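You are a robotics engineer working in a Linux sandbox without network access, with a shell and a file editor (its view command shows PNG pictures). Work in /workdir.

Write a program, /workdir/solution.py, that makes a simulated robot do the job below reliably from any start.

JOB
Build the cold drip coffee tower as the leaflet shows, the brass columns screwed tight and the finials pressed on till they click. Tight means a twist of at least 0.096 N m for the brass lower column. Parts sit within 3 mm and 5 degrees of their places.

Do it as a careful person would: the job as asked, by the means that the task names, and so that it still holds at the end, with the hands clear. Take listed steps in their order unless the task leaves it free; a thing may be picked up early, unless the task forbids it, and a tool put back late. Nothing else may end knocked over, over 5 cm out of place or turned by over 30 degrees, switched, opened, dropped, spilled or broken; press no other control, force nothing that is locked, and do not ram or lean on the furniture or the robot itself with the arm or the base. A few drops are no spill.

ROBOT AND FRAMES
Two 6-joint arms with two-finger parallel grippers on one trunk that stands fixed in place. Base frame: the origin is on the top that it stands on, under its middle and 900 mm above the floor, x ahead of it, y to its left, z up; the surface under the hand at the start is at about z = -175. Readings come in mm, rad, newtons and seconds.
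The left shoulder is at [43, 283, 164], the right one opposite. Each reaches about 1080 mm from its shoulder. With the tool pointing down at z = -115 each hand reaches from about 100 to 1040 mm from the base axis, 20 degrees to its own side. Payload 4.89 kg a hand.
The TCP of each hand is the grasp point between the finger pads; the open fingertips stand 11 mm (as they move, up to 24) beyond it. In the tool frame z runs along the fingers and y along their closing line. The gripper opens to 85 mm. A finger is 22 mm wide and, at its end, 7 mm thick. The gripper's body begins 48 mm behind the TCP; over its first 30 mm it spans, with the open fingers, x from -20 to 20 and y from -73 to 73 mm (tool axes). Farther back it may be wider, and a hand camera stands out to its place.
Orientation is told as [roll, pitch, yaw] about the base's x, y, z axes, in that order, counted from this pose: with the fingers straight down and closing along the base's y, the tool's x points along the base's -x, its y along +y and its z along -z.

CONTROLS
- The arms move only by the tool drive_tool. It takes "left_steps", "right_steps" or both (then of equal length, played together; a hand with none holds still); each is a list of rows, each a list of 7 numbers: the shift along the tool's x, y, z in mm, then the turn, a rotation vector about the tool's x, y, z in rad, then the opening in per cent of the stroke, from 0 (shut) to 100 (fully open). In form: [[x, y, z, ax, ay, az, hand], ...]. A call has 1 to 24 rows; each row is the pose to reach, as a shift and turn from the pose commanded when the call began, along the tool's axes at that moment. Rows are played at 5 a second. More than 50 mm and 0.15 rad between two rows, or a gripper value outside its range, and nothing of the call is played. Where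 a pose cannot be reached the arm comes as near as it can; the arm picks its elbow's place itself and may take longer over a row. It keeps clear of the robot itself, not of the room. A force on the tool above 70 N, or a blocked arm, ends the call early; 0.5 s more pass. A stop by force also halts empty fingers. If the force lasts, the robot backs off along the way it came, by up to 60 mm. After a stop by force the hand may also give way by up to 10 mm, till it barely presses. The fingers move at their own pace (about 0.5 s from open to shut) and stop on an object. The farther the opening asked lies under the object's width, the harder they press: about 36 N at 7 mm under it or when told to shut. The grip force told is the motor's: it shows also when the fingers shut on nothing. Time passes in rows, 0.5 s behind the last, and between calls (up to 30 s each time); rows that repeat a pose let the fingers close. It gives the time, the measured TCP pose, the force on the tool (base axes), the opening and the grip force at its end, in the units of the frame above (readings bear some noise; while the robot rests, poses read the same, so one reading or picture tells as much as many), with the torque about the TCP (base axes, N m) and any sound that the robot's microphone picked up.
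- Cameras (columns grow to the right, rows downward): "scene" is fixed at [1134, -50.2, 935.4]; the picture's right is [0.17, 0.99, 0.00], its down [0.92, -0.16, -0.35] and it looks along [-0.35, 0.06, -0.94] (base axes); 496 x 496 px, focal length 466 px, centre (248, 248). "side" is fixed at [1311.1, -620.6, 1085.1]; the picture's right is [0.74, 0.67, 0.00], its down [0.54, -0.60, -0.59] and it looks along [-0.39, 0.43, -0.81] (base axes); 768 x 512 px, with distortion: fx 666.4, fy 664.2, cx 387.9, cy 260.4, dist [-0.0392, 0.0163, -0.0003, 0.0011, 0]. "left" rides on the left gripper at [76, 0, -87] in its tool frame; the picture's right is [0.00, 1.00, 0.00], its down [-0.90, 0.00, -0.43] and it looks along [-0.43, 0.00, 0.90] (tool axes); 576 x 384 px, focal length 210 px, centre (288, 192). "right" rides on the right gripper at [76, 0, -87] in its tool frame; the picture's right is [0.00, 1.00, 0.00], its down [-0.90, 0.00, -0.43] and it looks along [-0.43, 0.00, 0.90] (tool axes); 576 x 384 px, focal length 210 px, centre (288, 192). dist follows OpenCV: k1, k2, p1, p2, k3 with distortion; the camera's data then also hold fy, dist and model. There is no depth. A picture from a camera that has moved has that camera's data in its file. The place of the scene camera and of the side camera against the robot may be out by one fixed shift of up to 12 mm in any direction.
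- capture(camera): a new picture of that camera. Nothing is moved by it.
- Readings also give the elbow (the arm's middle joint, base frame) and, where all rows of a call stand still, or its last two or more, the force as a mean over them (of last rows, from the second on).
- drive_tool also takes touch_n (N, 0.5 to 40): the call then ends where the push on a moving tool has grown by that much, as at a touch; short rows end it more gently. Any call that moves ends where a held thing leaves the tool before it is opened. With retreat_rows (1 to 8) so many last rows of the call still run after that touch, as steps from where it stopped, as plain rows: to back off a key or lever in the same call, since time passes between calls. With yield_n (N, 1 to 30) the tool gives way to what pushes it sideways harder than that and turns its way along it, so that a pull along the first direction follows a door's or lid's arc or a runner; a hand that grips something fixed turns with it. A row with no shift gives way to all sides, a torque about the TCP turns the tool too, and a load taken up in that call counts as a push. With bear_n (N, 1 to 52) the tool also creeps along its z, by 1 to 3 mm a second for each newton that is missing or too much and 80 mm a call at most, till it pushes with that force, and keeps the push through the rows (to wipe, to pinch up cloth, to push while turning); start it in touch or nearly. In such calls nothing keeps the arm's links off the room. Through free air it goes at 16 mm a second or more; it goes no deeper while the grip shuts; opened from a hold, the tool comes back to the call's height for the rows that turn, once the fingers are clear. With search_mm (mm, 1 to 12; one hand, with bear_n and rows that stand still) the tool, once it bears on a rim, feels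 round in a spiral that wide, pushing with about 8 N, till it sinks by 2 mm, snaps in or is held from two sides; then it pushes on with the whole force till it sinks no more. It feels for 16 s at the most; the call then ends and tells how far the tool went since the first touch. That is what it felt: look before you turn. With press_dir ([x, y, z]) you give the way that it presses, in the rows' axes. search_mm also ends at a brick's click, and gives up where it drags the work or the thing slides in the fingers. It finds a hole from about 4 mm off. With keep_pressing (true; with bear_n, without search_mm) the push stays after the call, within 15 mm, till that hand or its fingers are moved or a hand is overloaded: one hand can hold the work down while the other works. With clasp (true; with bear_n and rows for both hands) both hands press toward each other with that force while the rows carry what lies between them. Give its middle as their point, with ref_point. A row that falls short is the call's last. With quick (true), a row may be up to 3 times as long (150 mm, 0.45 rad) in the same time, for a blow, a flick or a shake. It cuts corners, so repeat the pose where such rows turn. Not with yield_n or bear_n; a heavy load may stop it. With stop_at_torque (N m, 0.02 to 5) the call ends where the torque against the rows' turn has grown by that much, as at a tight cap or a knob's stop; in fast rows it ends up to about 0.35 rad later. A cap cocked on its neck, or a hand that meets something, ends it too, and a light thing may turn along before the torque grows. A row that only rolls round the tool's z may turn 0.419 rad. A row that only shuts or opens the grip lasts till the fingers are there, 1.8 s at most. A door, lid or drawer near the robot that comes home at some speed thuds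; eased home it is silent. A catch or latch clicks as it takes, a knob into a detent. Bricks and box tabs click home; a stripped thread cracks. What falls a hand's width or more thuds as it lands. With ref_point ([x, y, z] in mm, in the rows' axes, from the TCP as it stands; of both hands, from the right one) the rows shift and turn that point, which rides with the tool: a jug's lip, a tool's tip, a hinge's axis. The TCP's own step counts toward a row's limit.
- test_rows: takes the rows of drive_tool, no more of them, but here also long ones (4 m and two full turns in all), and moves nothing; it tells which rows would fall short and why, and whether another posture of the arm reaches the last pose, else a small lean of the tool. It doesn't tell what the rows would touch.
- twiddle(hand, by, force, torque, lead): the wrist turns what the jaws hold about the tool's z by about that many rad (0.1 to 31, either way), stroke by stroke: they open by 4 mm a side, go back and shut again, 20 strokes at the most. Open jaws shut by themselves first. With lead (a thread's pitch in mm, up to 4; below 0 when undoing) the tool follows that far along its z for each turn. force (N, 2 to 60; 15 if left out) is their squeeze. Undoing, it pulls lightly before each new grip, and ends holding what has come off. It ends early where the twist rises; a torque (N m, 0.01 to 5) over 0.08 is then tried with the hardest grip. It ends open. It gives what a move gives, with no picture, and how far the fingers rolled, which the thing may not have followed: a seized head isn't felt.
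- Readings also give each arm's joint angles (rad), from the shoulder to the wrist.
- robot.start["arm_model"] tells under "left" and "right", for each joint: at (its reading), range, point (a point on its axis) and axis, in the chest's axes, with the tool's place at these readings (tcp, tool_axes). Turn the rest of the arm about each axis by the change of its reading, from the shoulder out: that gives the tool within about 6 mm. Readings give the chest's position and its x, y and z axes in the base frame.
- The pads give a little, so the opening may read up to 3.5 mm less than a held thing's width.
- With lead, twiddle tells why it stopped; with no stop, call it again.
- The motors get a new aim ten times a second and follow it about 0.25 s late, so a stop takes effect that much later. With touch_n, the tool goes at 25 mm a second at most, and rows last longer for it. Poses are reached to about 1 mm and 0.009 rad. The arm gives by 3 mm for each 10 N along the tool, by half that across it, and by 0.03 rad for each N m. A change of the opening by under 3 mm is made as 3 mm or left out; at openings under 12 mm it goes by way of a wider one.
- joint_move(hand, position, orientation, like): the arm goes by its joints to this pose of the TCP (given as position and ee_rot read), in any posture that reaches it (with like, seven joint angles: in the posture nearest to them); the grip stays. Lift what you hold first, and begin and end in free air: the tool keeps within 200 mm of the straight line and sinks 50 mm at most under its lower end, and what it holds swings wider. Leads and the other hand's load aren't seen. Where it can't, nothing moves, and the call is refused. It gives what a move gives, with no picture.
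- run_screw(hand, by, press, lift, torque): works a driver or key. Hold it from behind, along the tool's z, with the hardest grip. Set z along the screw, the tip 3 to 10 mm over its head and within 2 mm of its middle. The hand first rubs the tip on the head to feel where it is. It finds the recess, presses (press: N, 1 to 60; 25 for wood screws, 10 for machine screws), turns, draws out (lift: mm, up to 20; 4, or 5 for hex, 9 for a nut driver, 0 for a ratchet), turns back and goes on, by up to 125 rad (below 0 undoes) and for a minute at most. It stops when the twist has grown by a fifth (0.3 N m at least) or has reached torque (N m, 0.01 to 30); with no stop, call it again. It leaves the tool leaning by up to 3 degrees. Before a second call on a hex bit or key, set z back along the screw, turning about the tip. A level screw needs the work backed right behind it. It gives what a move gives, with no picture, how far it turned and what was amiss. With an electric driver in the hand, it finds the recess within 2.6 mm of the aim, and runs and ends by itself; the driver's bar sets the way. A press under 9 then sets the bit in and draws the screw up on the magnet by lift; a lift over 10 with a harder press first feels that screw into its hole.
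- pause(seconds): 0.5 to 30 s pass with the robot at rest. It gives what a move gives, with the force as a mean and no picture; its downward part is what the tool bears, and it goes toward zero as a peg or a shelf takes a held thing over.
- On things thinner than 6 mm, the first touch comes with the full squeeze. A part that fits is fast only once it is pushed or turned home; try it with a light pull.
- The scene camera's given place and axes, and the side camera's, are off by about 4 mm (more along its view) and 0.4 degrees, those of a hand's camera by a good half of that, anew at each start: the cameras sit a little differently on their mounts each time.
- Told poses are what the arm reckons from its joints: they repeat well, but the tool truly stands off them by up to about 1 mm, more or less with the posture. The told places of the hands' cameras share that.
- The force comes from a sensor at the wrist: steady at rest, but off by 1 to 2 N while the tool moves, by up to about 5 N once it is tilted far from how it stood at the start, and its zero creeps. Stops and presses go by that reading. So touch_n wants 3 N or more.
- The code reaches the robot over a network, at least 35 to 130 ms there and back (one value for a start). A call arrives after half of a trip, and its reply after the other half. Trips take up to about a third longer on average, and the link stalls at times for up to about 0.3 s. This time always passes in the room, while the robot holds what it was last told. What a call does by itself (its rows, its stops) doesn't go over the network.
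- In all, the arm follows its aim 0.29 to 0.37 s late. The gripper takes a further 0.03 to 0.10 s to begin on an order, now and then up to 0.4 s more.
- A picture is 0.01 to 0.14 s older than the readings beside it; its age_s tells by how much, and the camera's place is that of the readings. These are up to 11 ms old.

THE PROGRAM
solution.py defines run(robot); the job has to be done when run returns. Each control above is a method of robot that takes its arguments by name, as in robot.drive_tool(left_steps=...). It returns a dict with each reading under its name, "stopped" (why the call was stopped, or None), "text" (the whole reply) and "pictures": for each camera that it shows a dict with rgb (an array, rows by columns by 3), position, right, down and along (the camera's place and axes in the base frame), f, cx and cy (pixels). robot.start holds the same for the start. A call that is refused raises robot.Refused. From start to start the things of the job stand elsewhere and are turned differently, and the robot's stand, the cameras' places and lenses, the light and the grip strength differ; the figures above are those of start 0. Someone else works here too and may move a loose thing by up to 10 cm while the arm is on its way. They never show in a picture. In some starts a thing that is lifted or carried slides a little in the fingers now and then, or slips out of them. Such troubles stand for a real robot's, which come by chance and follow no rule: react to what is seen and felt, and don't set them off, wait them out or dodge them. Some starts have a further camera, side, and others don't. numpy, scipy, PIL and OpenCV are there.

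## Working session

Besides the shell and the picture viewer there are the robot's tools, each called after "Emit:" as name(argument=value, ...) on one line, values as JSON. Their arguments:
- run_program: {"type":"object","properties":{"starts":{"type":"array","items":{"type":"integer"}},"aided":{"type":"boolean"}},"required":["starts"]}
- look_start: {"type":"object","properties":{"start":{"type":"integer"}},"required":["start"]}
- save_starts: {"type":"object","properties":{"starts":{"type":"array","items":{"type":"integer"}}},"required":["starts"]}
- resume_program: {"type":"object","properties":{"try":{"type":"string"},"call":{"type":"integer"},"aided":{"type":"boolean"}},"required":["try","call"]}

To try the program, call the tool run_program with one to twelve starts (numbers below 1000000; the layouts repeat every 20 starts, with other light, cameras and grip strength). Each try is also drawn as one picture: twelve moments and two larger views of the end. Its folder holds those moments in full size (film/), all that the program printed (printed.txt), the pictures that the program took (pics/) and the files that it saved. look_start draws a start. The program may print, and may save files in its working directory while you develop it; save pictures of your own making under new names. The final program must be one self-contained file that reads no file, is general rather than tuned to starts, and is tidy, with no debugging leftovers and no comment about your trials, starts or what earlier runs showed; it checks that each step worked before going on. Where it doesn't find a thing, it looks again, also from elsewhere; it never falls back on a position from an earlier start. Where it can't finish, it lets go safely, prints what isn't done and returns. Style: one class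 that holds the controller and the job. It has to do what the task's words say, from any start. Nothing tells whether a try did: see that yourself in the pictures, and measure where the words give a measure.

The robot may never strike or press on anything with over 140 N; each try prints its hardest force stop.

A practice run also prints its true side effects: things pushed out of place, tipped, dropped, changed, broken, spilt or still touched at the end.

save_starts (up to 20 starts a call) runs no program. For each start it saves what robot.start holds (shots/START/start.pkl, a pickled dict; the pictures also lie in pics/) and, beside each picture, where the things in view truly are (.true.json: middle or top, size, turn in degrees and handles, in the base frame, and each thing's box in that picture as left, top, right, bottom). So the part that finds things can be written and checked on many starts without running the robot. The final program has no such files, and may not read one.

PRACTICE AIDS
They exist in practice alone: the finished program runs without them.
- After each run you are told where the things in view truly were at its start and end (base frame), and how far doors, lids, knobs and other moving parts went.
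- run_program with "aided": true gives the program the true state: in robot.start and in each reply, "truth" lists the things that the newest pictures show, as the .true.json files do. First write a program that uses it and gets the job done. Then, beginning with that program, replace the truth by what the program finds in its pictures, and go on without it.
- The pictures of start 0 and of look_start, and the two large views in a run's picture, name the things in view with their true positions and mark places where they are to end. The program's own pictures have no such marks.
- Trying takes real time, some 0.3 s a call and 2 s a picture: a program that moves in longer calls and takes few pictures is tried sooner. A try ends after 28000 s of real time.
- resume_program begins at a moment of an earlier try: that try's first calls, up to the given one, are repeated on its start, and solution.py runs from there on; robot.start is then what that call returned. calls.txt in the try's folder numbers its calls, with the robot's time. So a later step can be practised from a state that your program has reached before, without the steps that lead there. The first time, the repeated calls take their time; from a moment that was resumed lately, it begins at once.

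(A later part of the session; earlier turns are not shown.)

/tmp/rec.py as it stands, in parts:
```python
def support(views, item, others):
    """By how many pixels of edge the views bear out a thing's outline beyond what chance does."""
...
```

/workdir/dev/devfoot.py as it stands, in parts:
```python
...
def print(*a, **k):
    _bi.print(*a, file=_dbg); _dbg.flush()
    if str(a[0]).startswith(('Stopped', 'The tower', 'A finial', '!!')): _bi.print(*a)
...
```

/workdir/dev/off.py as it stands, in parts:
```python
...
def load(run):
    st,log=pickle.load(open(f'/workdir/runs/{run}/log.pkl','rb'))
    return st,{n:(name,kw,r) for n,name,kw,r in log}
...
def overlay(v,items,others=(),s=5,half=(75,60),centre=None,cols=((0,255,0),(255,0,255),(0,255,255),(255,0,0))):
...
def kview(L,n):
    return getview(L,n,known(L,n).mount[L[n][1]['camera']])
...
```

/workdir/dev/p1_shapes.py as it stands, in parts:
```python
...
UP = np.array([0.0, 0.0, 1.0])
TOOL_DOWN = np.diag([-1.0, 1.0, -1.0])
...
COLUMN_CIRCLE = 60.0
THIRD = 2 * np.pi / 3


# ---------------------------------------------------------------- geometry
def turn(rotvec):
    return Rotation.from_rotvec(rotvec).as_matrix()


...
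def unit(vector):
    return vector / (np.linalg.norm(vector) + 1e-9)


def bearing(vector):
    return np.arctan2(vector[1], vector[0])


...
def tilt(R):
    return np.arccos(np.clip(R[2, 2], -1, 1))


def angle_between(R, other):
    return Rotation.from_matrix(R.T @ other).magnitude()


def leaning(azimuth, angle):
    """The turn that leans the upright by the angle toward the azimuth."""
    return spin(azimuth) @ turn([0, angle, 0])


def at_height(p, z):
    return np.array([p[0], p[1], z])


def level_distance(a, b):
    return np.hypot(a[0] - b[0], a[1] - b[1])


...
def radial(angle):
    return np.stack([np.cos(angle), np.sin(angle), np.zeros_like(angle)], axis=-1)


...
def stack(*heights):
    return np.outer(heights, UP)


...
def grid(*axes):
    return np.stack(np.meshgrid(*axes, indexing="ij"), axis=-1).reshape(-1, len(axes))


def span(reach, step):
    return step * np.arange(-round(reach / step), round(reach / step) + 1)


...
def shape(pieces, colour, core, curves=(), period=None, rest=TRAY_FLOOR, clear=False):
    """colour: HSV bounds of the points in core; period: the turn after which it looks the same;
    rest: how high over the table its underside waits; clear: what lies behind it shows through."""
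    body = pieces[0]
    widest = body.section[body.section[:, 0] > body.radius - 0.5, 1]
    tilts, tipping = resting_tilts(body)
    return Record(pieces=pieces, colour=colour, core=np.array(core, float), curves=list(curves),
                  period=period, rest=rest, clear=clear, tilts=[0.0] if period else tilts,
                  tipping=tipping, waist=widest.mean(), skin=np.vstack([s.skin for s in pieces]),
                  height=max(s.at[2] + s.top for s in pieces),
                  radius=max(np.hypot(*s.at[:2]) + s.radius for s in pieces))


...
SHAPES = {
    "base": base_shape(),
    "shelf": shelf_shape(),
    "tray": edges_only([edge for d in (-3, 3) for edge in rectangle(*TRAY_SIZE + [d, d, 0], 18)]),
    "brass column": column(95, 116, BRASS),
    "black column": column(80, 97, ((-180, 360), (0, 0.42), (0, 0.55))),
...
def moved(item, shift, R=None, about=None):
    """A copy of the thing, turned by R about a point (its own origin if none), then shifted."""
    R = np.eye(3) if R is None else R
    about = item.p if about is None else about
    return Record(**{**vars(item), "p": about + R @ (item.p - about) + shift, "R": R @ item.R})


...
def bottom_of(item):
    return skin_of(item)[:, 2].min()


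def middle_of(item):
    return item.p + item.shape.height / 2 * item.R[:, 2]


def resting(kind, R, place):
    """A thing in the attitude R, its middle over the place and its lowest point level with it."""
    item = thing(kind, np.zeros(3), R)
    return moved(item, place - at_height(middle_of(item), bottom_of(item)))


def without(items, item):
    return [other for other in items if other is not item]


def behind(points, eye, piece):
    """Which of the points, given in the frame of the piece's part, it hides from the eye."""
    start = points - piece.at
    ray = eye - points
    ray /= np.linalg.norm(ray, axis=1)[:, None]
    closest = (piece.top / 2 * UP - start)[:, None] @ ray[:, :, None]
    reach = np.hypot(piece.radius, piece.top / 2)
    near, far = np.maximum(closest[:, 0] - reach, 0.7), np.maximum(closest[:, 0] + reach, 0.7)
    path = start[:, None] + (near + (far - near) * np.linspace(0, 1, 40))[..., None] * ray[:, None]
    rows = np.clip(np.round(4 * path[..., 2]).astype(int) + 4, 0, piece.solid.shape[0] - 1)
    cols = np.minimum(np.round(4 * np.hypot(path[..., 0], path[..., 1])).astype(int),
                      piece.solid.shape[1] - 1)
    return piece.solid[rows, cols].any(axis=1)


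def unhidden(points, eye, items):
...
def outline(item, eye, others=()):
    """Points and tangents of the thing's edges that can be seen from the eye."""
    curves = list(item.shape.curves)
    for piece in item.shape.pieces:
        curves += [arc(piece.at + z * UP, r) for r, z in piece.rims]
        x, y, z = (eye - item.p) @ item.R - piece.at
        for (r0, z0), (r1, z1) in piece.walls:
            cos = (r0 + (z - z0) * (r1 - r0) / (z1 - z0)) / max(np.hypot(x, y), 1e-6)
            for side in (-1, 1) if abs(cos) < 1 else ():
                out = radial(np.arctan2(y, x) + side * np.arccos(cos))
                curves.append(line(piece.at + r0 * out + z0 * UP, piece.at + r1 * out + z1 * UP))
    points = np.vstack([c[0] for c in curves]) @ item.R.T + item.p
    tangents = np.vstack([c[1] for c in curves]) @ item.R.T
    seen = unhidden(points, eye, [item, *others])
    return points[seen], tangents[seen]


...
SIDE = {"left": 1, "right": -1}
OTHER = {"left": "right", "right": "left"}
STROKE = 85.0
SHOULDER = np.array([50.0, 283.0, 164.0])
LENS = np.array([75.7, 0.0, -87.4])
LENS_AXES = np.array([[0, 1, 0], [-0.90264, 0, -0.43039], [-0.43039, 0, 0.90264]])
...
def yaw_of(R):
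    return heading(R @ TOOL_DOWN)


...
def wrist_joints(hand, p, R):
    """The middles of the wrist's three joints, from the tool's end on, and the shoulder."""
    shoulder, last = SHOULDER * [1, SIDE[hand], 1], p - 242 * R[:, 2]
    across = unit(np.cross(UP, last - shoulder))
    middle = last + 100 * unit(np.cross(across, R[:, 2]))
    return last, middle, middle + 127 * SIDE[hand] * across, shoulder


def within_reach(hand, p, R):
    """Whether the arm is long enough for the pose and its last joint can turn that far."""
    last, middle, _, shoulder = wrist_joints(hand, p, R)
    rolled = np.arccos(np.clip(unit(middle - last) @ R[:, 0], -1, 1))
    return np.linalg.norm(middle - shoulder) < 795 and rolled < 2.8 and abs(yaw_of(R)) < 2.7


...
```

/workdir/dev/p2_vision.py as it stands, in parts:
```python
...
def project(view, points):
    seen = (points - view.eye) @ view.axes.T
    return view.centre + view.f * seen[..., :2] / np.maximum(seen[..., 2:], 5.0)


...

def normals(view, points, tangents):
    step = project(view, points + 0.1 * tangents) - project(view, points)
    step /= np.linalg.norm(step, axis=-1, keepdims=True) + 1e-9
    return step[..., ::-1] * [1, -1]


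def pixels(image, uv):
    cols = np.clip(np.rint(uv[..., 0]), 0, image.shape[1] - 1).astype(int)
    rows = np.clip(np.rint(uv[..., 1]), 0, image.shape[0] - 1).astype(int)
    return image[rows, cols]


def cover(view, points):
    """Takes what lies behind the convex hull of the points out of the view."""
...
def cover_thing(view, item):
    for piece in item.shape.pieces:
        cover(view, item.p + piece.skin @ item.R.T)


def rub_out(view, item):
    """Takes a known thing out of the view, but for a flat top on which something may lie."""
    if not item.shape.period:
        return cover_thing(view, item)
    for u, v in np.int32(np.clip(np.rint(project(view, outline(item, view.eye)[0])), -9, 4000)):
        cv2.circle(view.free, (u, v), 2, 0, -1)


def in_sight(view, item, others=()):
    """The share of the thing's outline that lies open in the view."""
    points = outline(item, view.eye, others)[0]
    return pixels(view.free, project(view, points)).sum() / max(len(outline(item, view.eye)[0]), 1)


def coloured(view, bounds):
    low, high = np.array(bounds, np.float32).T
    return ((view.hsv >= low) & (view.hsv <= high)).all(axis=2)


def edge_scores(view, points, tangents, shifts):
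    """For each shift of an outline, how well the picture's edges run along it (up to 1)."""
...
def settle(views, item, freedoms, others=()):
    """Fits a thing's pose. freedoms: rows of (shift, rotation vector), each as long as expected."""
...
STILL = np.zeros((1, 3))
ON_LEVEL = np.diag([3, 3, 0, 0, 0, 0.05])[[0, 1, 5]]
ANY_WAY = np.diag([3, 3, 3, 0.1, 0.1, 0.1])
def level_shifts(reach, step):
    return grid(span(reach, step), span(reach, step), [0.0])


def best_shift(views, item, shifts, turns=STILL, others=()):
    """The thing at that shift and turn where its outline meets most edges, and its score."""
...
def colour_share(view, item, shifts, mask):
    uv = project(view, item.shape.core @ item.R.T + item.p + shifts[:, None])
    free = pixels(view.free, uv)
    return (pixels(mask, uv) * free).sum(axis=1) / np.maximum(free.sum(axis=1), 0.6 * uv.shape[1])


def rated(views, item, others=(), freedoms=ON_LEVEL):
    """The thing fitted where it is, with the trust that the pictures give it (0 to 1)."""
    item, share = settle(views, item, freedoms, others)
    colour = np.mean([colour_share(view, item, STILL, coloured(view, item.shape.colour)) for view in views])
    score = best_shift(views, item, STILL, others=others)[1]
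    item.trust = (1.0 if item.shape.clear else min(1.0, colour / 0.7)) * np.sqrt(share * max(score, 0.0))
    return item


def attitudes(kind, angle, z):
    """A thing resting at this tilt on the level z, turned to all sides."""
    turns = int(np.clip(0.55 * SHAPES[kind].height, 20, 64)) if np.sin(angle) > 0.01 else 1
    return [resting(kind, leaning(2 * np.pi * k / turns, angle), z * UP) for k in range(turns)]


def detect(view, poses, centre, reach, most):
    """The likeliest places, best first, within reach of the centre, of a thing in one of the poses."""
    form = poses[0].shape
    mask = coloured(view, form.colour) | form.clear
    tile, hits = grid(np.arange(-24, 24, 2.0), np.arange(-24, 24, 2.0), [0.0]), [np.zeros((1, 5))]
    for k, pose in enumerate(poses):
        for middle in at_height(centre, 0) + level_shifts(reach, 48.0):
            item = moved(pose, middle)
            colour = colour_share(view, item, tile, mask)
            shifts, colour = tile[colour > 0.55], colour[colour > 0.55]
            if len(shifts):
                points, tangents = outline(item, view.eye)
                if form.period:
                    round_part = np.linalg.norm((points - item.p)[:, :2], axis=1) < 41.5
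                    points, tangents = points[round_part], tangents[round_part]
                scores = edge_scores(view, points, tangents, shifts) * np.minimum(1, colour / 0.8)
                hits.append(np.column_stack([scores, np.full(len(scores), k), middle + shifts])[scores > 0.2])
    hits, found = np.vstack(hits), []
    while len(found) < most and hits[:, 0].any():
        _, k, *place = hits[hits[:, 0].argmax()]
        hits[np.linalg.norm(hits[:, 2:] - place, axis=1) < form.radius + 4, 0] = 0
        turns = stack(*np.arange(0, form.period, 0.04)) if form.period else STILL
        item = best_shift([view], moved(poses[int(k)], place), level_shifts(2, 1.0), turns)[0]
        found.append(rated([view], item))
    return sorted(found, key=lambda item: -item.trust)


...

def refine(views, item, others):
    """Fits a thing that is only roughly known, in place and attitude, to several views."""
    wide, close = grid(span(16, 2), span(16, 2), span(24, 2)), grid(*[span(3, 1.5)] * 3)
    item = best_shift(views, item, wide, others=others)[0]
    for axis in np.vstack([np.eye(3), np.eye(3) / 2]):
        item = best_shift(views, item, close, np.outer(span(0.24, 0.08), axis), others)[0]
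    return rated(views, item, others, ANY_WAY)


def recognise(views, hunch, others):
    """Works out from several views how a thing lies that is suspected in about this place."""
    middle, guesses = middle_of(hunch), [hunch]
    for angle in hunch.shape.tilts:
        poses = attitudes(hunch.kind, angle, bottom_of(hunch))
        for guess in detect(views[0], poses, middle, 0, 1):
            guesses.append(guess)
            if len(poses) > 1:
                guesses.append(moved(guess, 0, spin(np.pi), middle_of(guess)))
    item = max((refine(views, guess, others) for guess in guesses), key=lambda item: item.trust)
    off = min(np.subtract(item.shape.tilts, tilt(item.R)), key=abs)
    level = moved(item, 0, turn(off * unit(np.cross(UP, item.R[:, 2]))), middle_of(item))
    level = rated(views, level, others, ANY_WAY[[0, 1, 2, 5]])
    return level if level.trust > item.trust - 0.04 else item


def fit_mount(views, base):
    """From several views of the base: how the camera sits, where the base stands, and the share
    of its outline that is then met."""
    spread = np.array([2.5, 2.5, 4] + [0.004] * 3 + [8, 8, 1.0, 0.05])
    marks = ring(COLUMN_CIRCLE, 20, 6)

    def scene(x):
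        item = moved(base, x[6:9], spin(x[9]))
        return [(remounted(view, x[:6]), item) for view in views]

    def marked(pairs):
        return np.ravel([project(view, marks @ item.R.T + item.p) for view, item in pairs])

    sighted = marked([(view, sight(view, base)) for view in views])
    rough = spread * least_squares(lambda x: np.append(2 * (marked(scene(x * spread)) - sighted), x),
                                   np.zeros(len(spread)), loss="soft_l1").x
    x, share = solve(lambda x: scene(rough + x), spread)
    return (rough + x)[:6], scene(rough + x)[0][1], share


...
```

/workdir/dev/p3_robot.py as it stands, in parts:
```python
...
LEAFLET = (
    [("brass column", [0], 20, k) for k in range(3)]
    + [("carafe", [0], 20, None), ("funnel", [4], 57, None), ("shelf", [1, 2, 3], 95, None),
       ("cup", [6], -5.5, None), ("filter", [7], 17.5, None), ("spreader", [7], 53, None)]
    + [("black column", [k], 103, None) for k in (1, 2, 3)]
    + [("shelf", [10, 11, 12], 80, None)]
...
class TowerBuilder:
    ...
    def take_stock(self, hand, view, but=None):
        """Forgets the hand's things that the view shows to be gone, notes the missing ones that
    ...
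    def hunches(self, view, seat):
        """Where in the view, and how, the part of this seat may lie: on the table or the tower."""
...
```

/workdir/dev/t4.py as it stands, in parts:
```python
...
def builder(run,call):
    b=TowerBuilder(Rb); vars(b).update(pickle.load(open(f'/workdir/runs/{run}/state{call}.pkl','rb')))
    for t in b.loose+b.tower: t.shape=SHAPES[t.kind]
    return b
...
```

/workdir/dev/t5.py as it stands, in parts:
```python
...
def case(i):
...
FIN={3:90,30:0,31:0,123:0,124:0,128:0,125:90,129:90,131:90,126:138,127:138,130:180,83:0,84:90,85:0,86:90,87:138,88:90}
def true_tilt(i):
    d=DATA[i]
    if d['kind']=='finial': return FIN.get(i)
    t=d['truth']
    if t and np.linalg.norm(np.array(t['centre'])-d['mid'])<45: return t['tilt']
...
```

View /workdir/v/a.png

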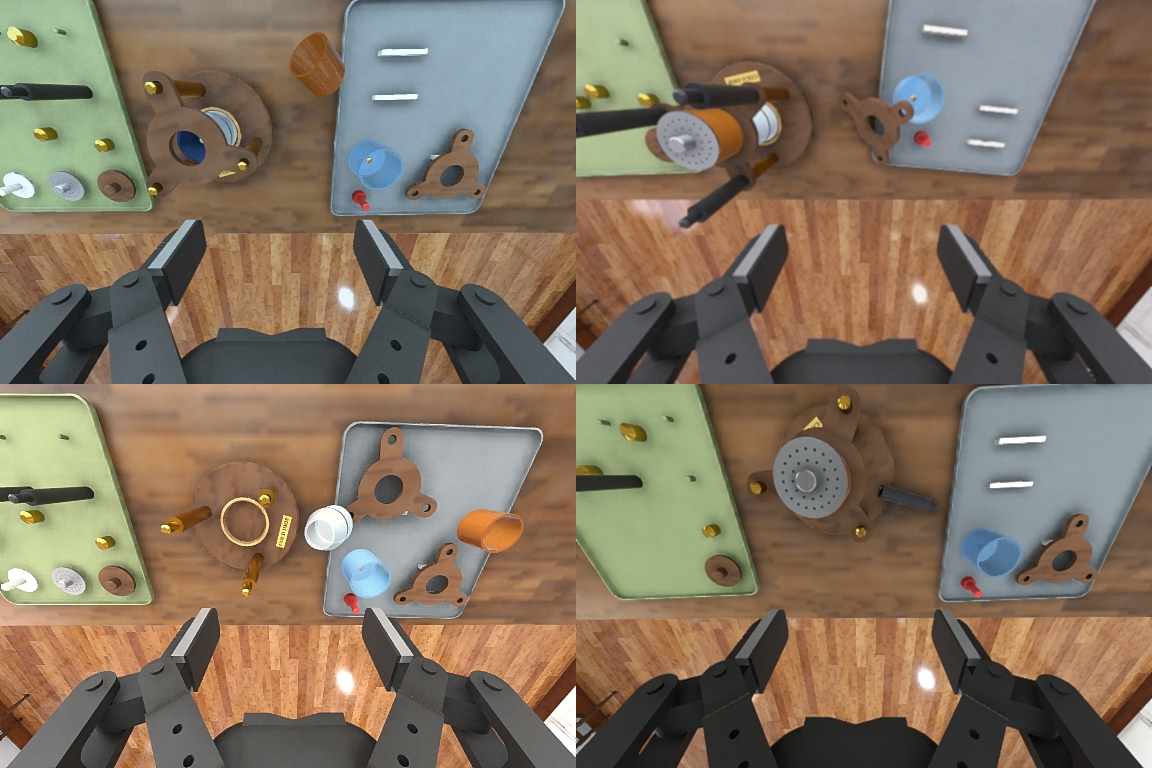

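View /workdir/shots/3/pics/000_scene.png

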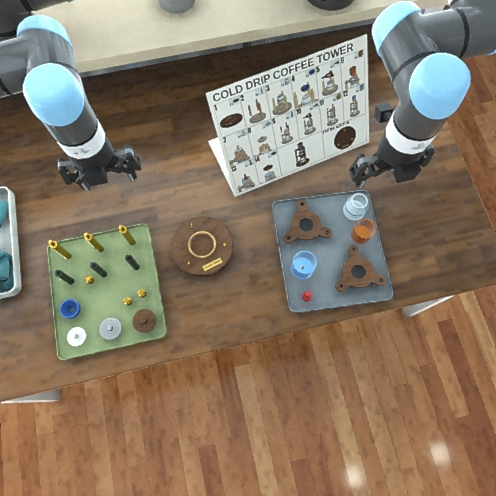

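```bash
cd /workdir; cat > /tmp/c.py <<'E'
exec(open('/workdir/dev/t4.py').read().split("if __name__")[0]); exec(open('/tmp/rec.py').read())
st,L=load('012_start124'); b=builder('012_start124',149); v=kview(L,151)
seat=b.seat(LEAFLET[6])
b.take_stock('left',v,but='cup')
t0=time.time(); H=sorted(b.hunches(v,seat),key=lambda i:-i.trust); print(time.time()-t0)
for h in H[:12]: print(middle_of(h).round(),round(np.degrees(tilt(h.R))),round(h.trust,2),round(support([v],h,[])),len(outline(h,v.eye)[0]),round(in_sight(v,h),2))
true=resting('cup',leaning(np.radians(-127),np.radians(53)),np.array([650,78,-175.]))
true=rated([v],true); print('true',round(true.trust,2),support([v],true,[]),len(outline(true,v.eye)[0]))
v.rgb=(v.rgb*(0.5+0.5*v.free[...,None])).astype(np.uint8)
cv2.imwrite('v/a.png',overlay(v,H[:4]+[true],s=3,half=(160,110),centre=(260,120)))
E
python3 /tmp/c.py
```

```text
52.47971296310425
[ 755. -134. -123.] 55 0.84 31 201 0.56
[698. -61. -20.] 55 0.81 55 201 0.67
[713. -64. -20.] 55 0.71 25 152 0.55
[ 707. -134. -123.] 55 0.67 25 201 0.79
[ 759. -149. -139.] 55 0.63 24 202 0.65
[ 831.  190. -139.] 55 0.63 22 201 0.5
[ 648.  180. -143.] 89 0.6 29 202 1.0
[ 650.   78. -139.] 55 0.57 51 187 1.0
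[678. -64. -20.] 55 0.54 20 153 0.76
[ 676. -139. -123.] 55 0.53 12 156 0.76
[ 940.   68. -141.] 0 0.51 6 180 0.42
[ 601.  179. -143.] 89 0.48 25 199 0.75
true 0.75 55.21251782067024 186
```

View /workdir/v/a.png

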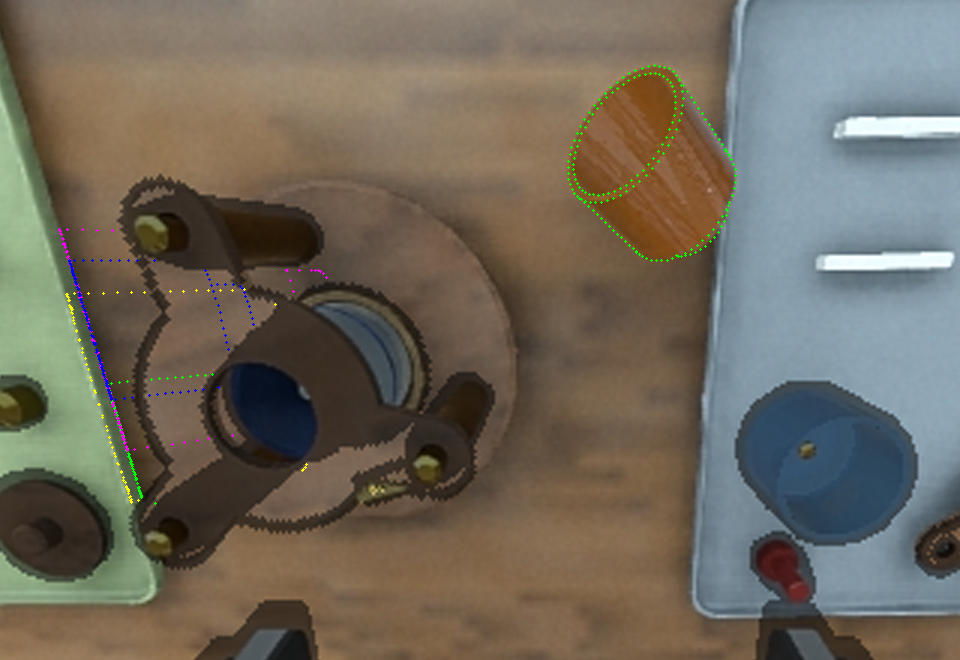

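```bash
cd /workdir; python3 - <<'E'
p='/workdir/dev/p1_shapes.py'; s=open(p).read()
def rep(a,b):
    global s
    assert s.count(a)==1,(s.count(a),a)
    s=s.replace(a,b)
rep('''    start = points - piece.at
    ray = eye - points
    ray /= np.linalg.norm(ray, axis=1)[:, None]
    closest = (piece.top / 2 * UP - start)[:, None] @ ray[:, :, None]
    reach = np.hypot(piece.radius, piece.top / 2)
    near, far = np.maximum(closest[:, 0] - reach, 0.7), np.maximum(closest[:, 0] + reach, 0.7)
    path = start[:, None] + (near + (far - near) * np.linspace(0, 1, 40))[..., None] * ray[:, None]
    rows = np.clip(np.round(4 * path[..., 2]).astype(int) + 4, 0, piece.solid.shape[0] - 1)
    cols = np.minimum(np.round(4 * np.hypot(path[..., 0], path[..., 1])).astype(int),
                      piece.solid.shape[1] - 1)
    return piece.solid[rows, cols].any(axis=1)
''','''    start, ray = points - piece.at, unit(eye - points)
    to_middle, reach = piece.top / 2 * UP - start, np.hypot(piece.radius, piece.top / 2)
    closest = (to_middle * ray).sum(axis=1, keepdims=True)
    hit = np.linalg.norm(to_middle - closest * ray, axis=1) < reach
    if hit.any():
        first, last = (np.maximum(closest[hit] + way, 0.7) for way in (-reach, reach))
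        path = start[hit, None] + (first + (last - first) * RAY_STEPS)[..., None] * ray[hit, None]
        cells = np.stack([np.hypot(path[..., 0], path[..., 1]), path[..., 2] + 1], axis=-1)
        hit[hit] = pixels(piece.solid, 4 * cells).any(axis=1)
    return hit
''')
rep('''def behind(points, eye, piece):''','''def pixels(image, uv):
    cols = np.clip(np.rint(uv[..., 0]), 0, image.shape[1] - 1).astype(int)
    rows = np.clip(np.rint(uv[..., 1]), 0, image.shape[0] - 1).astype(int)
    return image[rows, cols]


def behind(points, eye, piece):''')
rep('''THIRD = 2 * np.pi / 3
''','''THIRD = 2 * np.pi / 3
RAY_STEPS = np.linspace(0, 1, 40)
''')
rep('''    return vector / (np.linalg.norm(vector) + 1e-9)''','''    return vector / (np.linalg.norm(vector, axis=-1, keepdims=True) + 1e-9)''')
rep('''    """Points and tangents of the thing's edges that can be seen from the eye."""''','''    """Points and tangents of the thing's edges that can be seen from the eye, one to a pixel."""''')
rep('''    seen = unhidden(points, eye, [item, *others])
    return points[seen], tangents[seen]
''','''    seen = np.flatnonzero(unhidden(points, eye, [item, *others]))
    cells = np.rint(150 * unit(points[seen] - eye)) @ [1, 400, 160000]
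    seen = seen[np.unique(cells, return_index=True)[1]]
    return points[seen], tangents[seen]
''')
rep('''period=period, rest=rest, clear=clear, tilts=[0.0] if period else tilts,
                  tipping=tipping,''','''period=period, rest=rest, clear=clear, tilts=[0.0] if period else list(tilts),
                  tipping=tipping,''')
rep('''SHOULDER = np.array([50.0, 283.0, 164.0])
''','''ARM_AXIS = np.array([60.0, 420.0, 164.0])
ARM_REACH = 808.0
''')
rep('''    shoulder, last = SHOULDER * [1, SIDE[hand], 1], p - 242 * R[:, 2]
    across = unit(np.cross(UP, last - shoulder))
    middle = last + 100 * unit(np.cross(across, R[:, 2]))
    return last, middle, middle + 127 * SIDE[hand] * across, shoulder


def within_reach(hand, p, R):
    """Whether the arm is long enough for the pose and its last joint can turn that far."""
    last, middle, _, shoulder = wrist_joints(hand, p, R)
    rolled = np.arccos(np.clip(unit(middle - last) @ R[:, 0], -1, 1))
    return np.linalg.norm(middle - shoulder) < 795 and rolled < 2.8 and abs(yaw_of(R)) < 2.7
''','''    side, last = SIDE[hand], p - 242 * R[:, 2]
    axis = ARM_AXIS * [1, side, 1]
    across = radial(bearing(last - axis) + side * np.arcsin(134 / level_distance(last, axis)) + np.pi / 2)
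    middle = last + 100 * unit(np.cross(across, R[:, 2]))
    return last, middle, middle + 127 * side * across, axis - 134 * side * across


def within_reach(hand, p, R, spare=6.0):
    """Whether the arm is long enough for the pose and its last joint can turn that far."""
    last, middle, _, shoulder = wrist_joints(hand, p, R)
    rolled = np.arccos(np.clip(unit(middle - last) @ R[:, 0], -1, 1))
    return np.linalg.norm(middle - shoulder) < ARM_REACH - spare and rolled < 2.8 and abs(yaw_of(R)) < 2.7


def reaching(hand, place, spare):
    """This hand if it reaches the place with so much to spare or is the nearer, else the other."""
    return hand if place[1] * SIDE[hand] > 0 or within_reach(hand, place, TOOL_DOWN, spare) else OTHER[hand]


def drawn_in(hand, p, R):
    """The pose, drawn level toward the shoulder where the arm is too short for it."""
    _, middle, _, shoulder = wrist_joints(hand, p, R)
    excess = level_distance(middle, shoulder) - np.sqrt(ARM_REACH ** 2 - (middle - shoulder)[2] ** 2)
    return p - max(excess, 0) * unit(at_height(middle - shoulder, 0)), R


def in_steps(start, stops, pace):
    """Poses along straight lines from the start through the stops, each a row from the last."""
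    path = []
    for (p0, R0), (p, R) in zip([start, *stops], stops):
        swing = Rotation.from_matrix(R0.T @ R).as_rotvec()
        n = int(np.ceil(max(1, np.linalg.norm(p - p0) / pace, np.linalg.norm(swing) / 0.145) - 1e-6))
        path += [(p0 + (p - p0) * k / n, R0 @ turn(swing * k / n)) for k in range(1, n + 1)]
    return path
''')
open(p,'w').write(s)

p='/workdir/dev/p2_vision.py'; s=open(p).read()
rep('''def normals(view, points, tangents):
    step = project(view, points + 0.1 * tangents) - project(view, points)
    step /= np.linalg.norm(step, axis=-1, keepdims=True) + 1e-9
    return step[..., ::-1] * [1, -1]


def pixels(image, uv):
    cols = np.clip(np.rint(uv[..., 0]), 0, image.shape[1] - 1).astype(int)
    rows = np.clip(np.rint(uv[..., 1]), 0, image.shape[0] - 1).astype(int)
    return image[rows, cols]
''','''def normals(view, points, tangents):
    return unit(project(view, points + 0.1 * tangents) - project(view, points))[..., ::-1] * [1, -1]
''')
rep('''def rated(views, item, others=(), freedoms=ON_LEVEL):
    """The thing fitted where it is, with the trust that the pictures give it (0 to 1)."""
    item, share = settle(views, item, freedoms, others)
    colour = np.mean([colour_share(view, item, STILL, coloured(view, item.shape.colour)) for view in views])
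    score = best_shift(views, item, STILL, others=others)[1]
    item.trust = (1.0 if item.shape.clear else min(1.0, colour / 0.7)) * np.sqrt(share * max(score, 0.0))
    return item
''','''def likeness(view, item):
    """How far the view shows the thing's colour in its place (0 to 1)."""
    if item.shape.clear:
        return 1.0
    return min(colour_share(view, item, STILL, coloured(view, item.shape.colour))[0] / 0.7, 1.0)


def rated(views, item, others=(), freedoms=ON_LEVEL):
    """The thing fitted where it is, with the trust that the pictures give it (0 to 1)."""
    item, share = settle(views, item, freedoms, others)
    score = best_shift(views, item, STILL, others=others)[1]
    item.trust = max(likeness(view, item) for view in views) * np.sqrt(share * max(score, 0.0))
    return item


def support(view, item, others):
    """How much edge in the view the thing's pose explains beyond what chance would."""
    points, tangents = outline(item, view.eye, others)
    seen = pixels(view.free, project(view, points)) > 0
    length = np.linalg.norm(project(view, points + tangents) - project(view, points), axis=1)[seen].sum()
    return (edge_scores(view, points[seen], tangents[seen], STILL)[0] - 0.3) * length
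''')
rep('''                    round_part = np.linalg.norm((points - item.p)[:, :2], axis=1) < 41.5
''','''                    round_part = np.linalg.norm((points - item.p) @ item.R[:, :2], axis=1) < 41.5
''')
rep('''        turns = stack(*np.arange(0, form.period, 0.04)) if form.period else STILL
        item = best_shift([view], moved(poses[int(k)], place), level_shifts(2, 1.0), turns)[0]
        found.append(rated([view], item))
''','''        item = moved(poses[int(k)], place)
        turns = np.outer(np.arange(0, form.period or 0.04, 0.04), item.R[:, 2])
        found.append(rated([view], best_shift([view], item, level_shifts(2, 1.0), turns)[0]))
''')
a=s.index('def refine(views'); b=s.index('def fit_mount')
s=s[:a]+'''def refine(views, item, others):
    """Fits a thing that is only roughly known, in place and attitude, to several views."""
    for axis in np.vstack([np.eye(3), np.eye(3) / 2]):
        item = best_shift(views, item, grid(*[span(3, 1.5)] * 3), np.outer(span(0.24, 0.08), axis), others)[0]
    return rated(views, item, others, ANY_WAY)


def recognise(views, hunch, others, table_z):
    """Works out from several views how a thing lies that is suspected in about this place."""
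    def merit(item):
        shown = sum(support(view, item, others) * (0.5 + 0.5 * likeness(view, item)) for view in views)
        return shown * (1 - 0.02 * tilt(item.R)) - 20 * max(table_z - 2.5 - bottom_of(item), 0)

    form, guesses = hunch.shape, [hunch]
    slants = [a for a in np.arange(0.35, 1.5 if form.period else 3.0, 0.35)
              if np.abs(np.subtract(form.tilts, a)).min() > 0.17]
    for angle in form.tilts + slants:
        poses = attitudes(hunch.kind, angle, bottom_of(hunch))
        for view in views[:2 if angle in slants else 4]:
            guesses += detect(view, poses, middle_of(hunch), 0, 1)
    around = grid(span(16, 2), span(16, 2), span(24, 2))
    guesses = sorted((best_shift(views, guess, around, others=others)[0] for guess in guesses), key=merit)
    distinct = [guess for k, guess in enumerate(guesses)
                if all(angle_between(guess.R, better.R) > 0.1 for better in guesses[k + 1:])]
    item = max((refine(views, guess, others) for guess in distinct[-8:]), key=merit)
    off = min(np.subtract(form.tilts, tilt(item.R)), key=abs)
    level = moved(item, 0, turn(off * unit(np.cross(UP, item.R[:, 2]))), middle_of(item))
    level = rated(views, level, others, ANY_WAY[[0, 1, 2, 5]])
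    return level if level.trust > item.trust - 0.04 and abs(off) < 0.15 else item


'''+s[b:]
open(p,'w').write(s)
E
cat > /tmp/b.py <<'E'
exec(open('/workdir/dev/t5.py').read())
from multiprocessing import Pool
cv2.setNumThreads(1)
def job(i):
    d,views,others,tz=case(i); out=[]; t0=time.time()
    form=SHAPES[d['kind']]; tt=true_tilt(i)
    mid=d['mid'].copy() if d['kind']=='finial' or tt is None else np.array(d['truth']['centre'])
    z=tz+4 if mid[2]<-130 else mid[2]-form.height/2
    hunch=resting(d['kind'],np.eye(3),at_height(mid,z)+[3,-3,0])
    views.sort(key=lambda view: -round(in_sight(view, hunch, others), 1))
    views = views[:2] + [view for view in views[2:] if in_sight(view, hunch, others) > 0.4]
    it=recognise(views,hunch,others,tz)
    return '%s %d %s true %s: tilt %.0f bottom %.0f trust %.2f  %.0fs'%('false' if tt is None else 'ok ' if abs(np.degrees(tilt(it.R))-tt)<8 else 'BAD',i,d['kind'],tt,np.degrees(tilt(it.R)),bottom_of(it)-tz,it.trust,time.time()-t0)
if __name__=='__main__':
    with Pool(2) as p:
        for r in p.imap(job,[int(a) for a in sys.argv[1:]] or sorted(FIN)+[13,14,22,25,26,27,28,79,91,96,98,104,107,108,120,132,24,39,40,41,42,43,44,45,49,62,70,99,100]): print(r,flush=True)
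E
time OMP_NUM_THREADS=1 OPENBLAS_NUM_THREADS=1 python3 /tmp/b.py
```

```text
ok  3 finial true 90: tilt 90 bottom -0 trust 0.66  10s
ok  30 finial true 0: tilt 0 bottom 4 trust 0.85  11s
ok  31 finial true 0: tilt 0 bottom 0 trust 0.75  11s
ok  83 finial true 0: tilt 0 bottom 4 trust 0.87  10s
ok  84 finial true 90: tilt 90 bottom -0 trust 0.69  10s
ok  85 finial true 0: tilt 0 bottom 0 trust 0.78  10s
ok  86 finial true 90: tilt 90 bottom 0 trust 0.67  10s
ok  87 finial true 138: tilt 138 bottom 0 trust 0.80  10s
ok  88 finial true 90: tilt 90 bottom 0 trust 0.68  10s
ok  123 finial true 0: tilt 0 bottom 4 trust 0.87  11s
ok  124 finial true 0: tilt 0 bottom 4 trust 0.83  10s
ok  125 finial true 90: tilt 90 bottom -0 trust 0.66  12s
ok  126 finial true 138: tilt 139 bottom -0 trust 0.87  11s
ok  127 finial true 138: tilt 138 bottom 0 trust 0.83  12s
ok  128 finial true 0: tilt 0 bottom -0 trust 0.78  12s
ok  129 finial true 90: tilt 90 bottom 0 trust 0.64  10s
ok  130 finial true 180: tilt 180 bottom -0 trust 0.78  9s
ok  131 finial true 90: tilt 90 bottom -1 trust 0.62  11s
ok  13 filter true 0: tilt 0 bottom 0 trust 0.79  14s
ok  14 filter true 123: tilt 123 bottom -0 trust 0.73  11s
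ok  22 carafe true 28: tilt 27 bottom -2 trust 0.71  22s
ok  25 carafe true 17: tilt 16 bottom -2 trust 0.72  22s
ok  26 carafe true 90: tilt 90 bottom -2 trust 0.76  23s
ok  27 shelf true 0: tilt 0 bottom 0 trust 0.89  21s
ok  28 spreader true 146: tilt 147 bottom 3 trust 0.78  21s
ok  79 cup true 53: tilt 53 bottom -1 trust 0.78  30s
ok  91 carafe true 0: tilt 0 bottom 19 trust 0.74  24s
ok  96 shelf true 0: tilt 0 bottom 113 trust 0.72  21s
BAD 98 filter true 0: tilt 179 bottom 140 trust 0.59  11s
ok  104 shelf true 0: tilt 0 bottom 135 trust 0.76  22s
ok  107 spreader true 17: tilt 17 bottom 159 trust 0.84  24s
ok  108 black column true 108: tilt 108 bottom 0 trust 0.70  17s
ok  120 cup true 90: tilt 89 bottom 4 trust 0.72  28s
ok  132 brass column true 90: tilt 90 bottom -1 trust 0.68  15s
false 24 carafe true None: tilt 141 bottom 10 trust 0.17  21s
false 39 cup true None: tilt 83 bottom 29 trust 0.18  24s
false 40 cup true None: tilt 167 bottom 63 trust 0.63  30s
false 41 cup true None: tilt 89 bottom 7 trust 0.18  18s
false 42 cup true None: tilt 89 bottom -1 trust 0.13  23s
false 43 cup true None: tilt 102 bottom -4 trust 0.17  27s
false 44 cup true None: tilt 55 bottom 11 trust 0.34  21s
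false 45 cup true None: tilt 55 bottom -7 trust 0.20  14s
false 49 cup true None: tilt 55 bottom -5 trust 0.21  26s
false 62 cup true None: tilt 89 bottom 24 trust 0.19  15s
false 70 cup true None: tilt 89 bottom -11 trust 0.33  22s
false 99 filter true None: tilt 100 bottom 7 trust 0.00  12s
false 100 filter true None: tilt 95 bottom 22 trust 0.41  13s
real	6m40.982s
user	12m23.181s
sys	0m30.018s
```

```bash
cd /workdir; python3 - <<'E'
p='/workdir/dev/p2_vision.py'; s=open(p).read()
def rep(a,b):
    global s
    assert s.count(a)==1,(s.count(a),a)
    s=s.replace(a,b)
rep('''def rub_out(view, item):
    """Takes a known thing out of the view, but for a flat top on which something may lie."""
    if not item.shape.period:
        return cover_thing(view, item)
    for u, v in np.int32(np.clip(np.rint(project(view, outline(item, view.eye)[0])), -9, 4000)):
        cv2.circle(view.free, (u, v), 2, 0, -1)
''','''def cover_edges(view, item, others=()):
    points, tangents = outline(item, view.eye, others)
    ends = project(view, points[:, None] + tangents[:, None] * [[-1.5], [1.5]])
    cv2.polylines(view.free, list(np.int32(np.clip(np.rint(ends), -9, 4000))), False, 0, 2)


def rub_out(view, item):
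    """Takes a known thing out of the view, but for a flat top on which something may lie."""
    if item.shape.period:
        cover_edges(view, item)
    else:
        cover_thing(view, item)
''')
open(p,'w').write(s)
s=open('/tmp/b.py').read()
s=s.replace("    it=recognise(","    for v in views:\n        for o in others: cover_edges(v,o,without(others,o))\n    it=recognise(")
open('/tmp/b.py','w').write(s)
E
time OMP_NUM_THREADS=1 OPENBLAS_NUM_THREADS=1 python3 /tmp/b.py 98 40 91 95 96 97 102 103 104 105 106 107 82 12 141 22 31 44; python3 /tmp/c.py
```

```text
ok  98 filter true 0: tilt 0 bottom 127 trust 0.83  12s
false 40 cup true None: tilt 64 bottom 78 trust 0.21  23s
ok  91 carafe true 0: tilt 0 bottom 19 trust 0.70  23s
ok  95 funnel true 0: tilt 0 bottom 77 trust 0.96  23s
ok  96 shelf true 0: tilt 0 bottom 113 trust 0.70  21s
ok  97 cup true 0: tilt 0 bottom 107 trust 0.86  30s
ok  102 carafe true 0: tilt 0 bottom 20 trust 0.85  24s
BAD 103 funnel true 0: tilt 10 bottom 74 trust 0.77  22s
ok  104 shelf true 0: tilt 0 bottom 135 trust 0.77  21s
ok  105 cup true 0: tilt 0 bottom 108 trust 0.90  30s
ok  106 filter true 0: tilt 0 bottom 127 trust 0.84  10s
ok  107 spreader true 17: tilt 17 bottom 159 trust 0.81  24s
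ok  82 black column true 15: tilt 15 bottom 127 trust 0.83  15s
ok  12 brass column true 0: tilt 0 bottom 20 trust 0.85  10s
ok  141 brass column true 90: tilt 90 bottom 21 trust 0.71  13s
ok  22 carafe true 28: tilt 27 bottom -2 trust 0.73  22s
ok  31 finial true 0: tilt 0 bottom 2 trust 0.00  10s
false 44 cup true None: tilt 55 bottom 11 trust 0.34  18s
42.0523898601532
[ 937.   71. -143.] 89 0.7 11 109 0.7
[698. -60. -20.] 55 0.68 22 124 0.51
[698. -61. -20.] 55 0.67 23 127 0.51
[ 765. -151. -139.] 55 0.62 6 98 0.49
[ 650.   78. -139.] 55 0.58 45 172 1.0
[ 754. -134. -123.] 55 0.57 7 100 0.4
[ 830.  198. -139.] 55 0.54 11 111 0.53
[ 601.  179. -143.] 89 0.47 14 131 0.7
[ 749. -134.  -20.] 55 0.42 15 148 0.87
[ 678. -134. -123.] 55 0.4 2 101 0.65
[ 749. -125.  -20.] 55 0.39 9 143 0.82
[ 747. -138. -127.] 89 0.39 7 154 0.51
true 0.76 51.82891252641142 170
real	3m6.441s
user	5m37.011s
sys	0m12.555s
```

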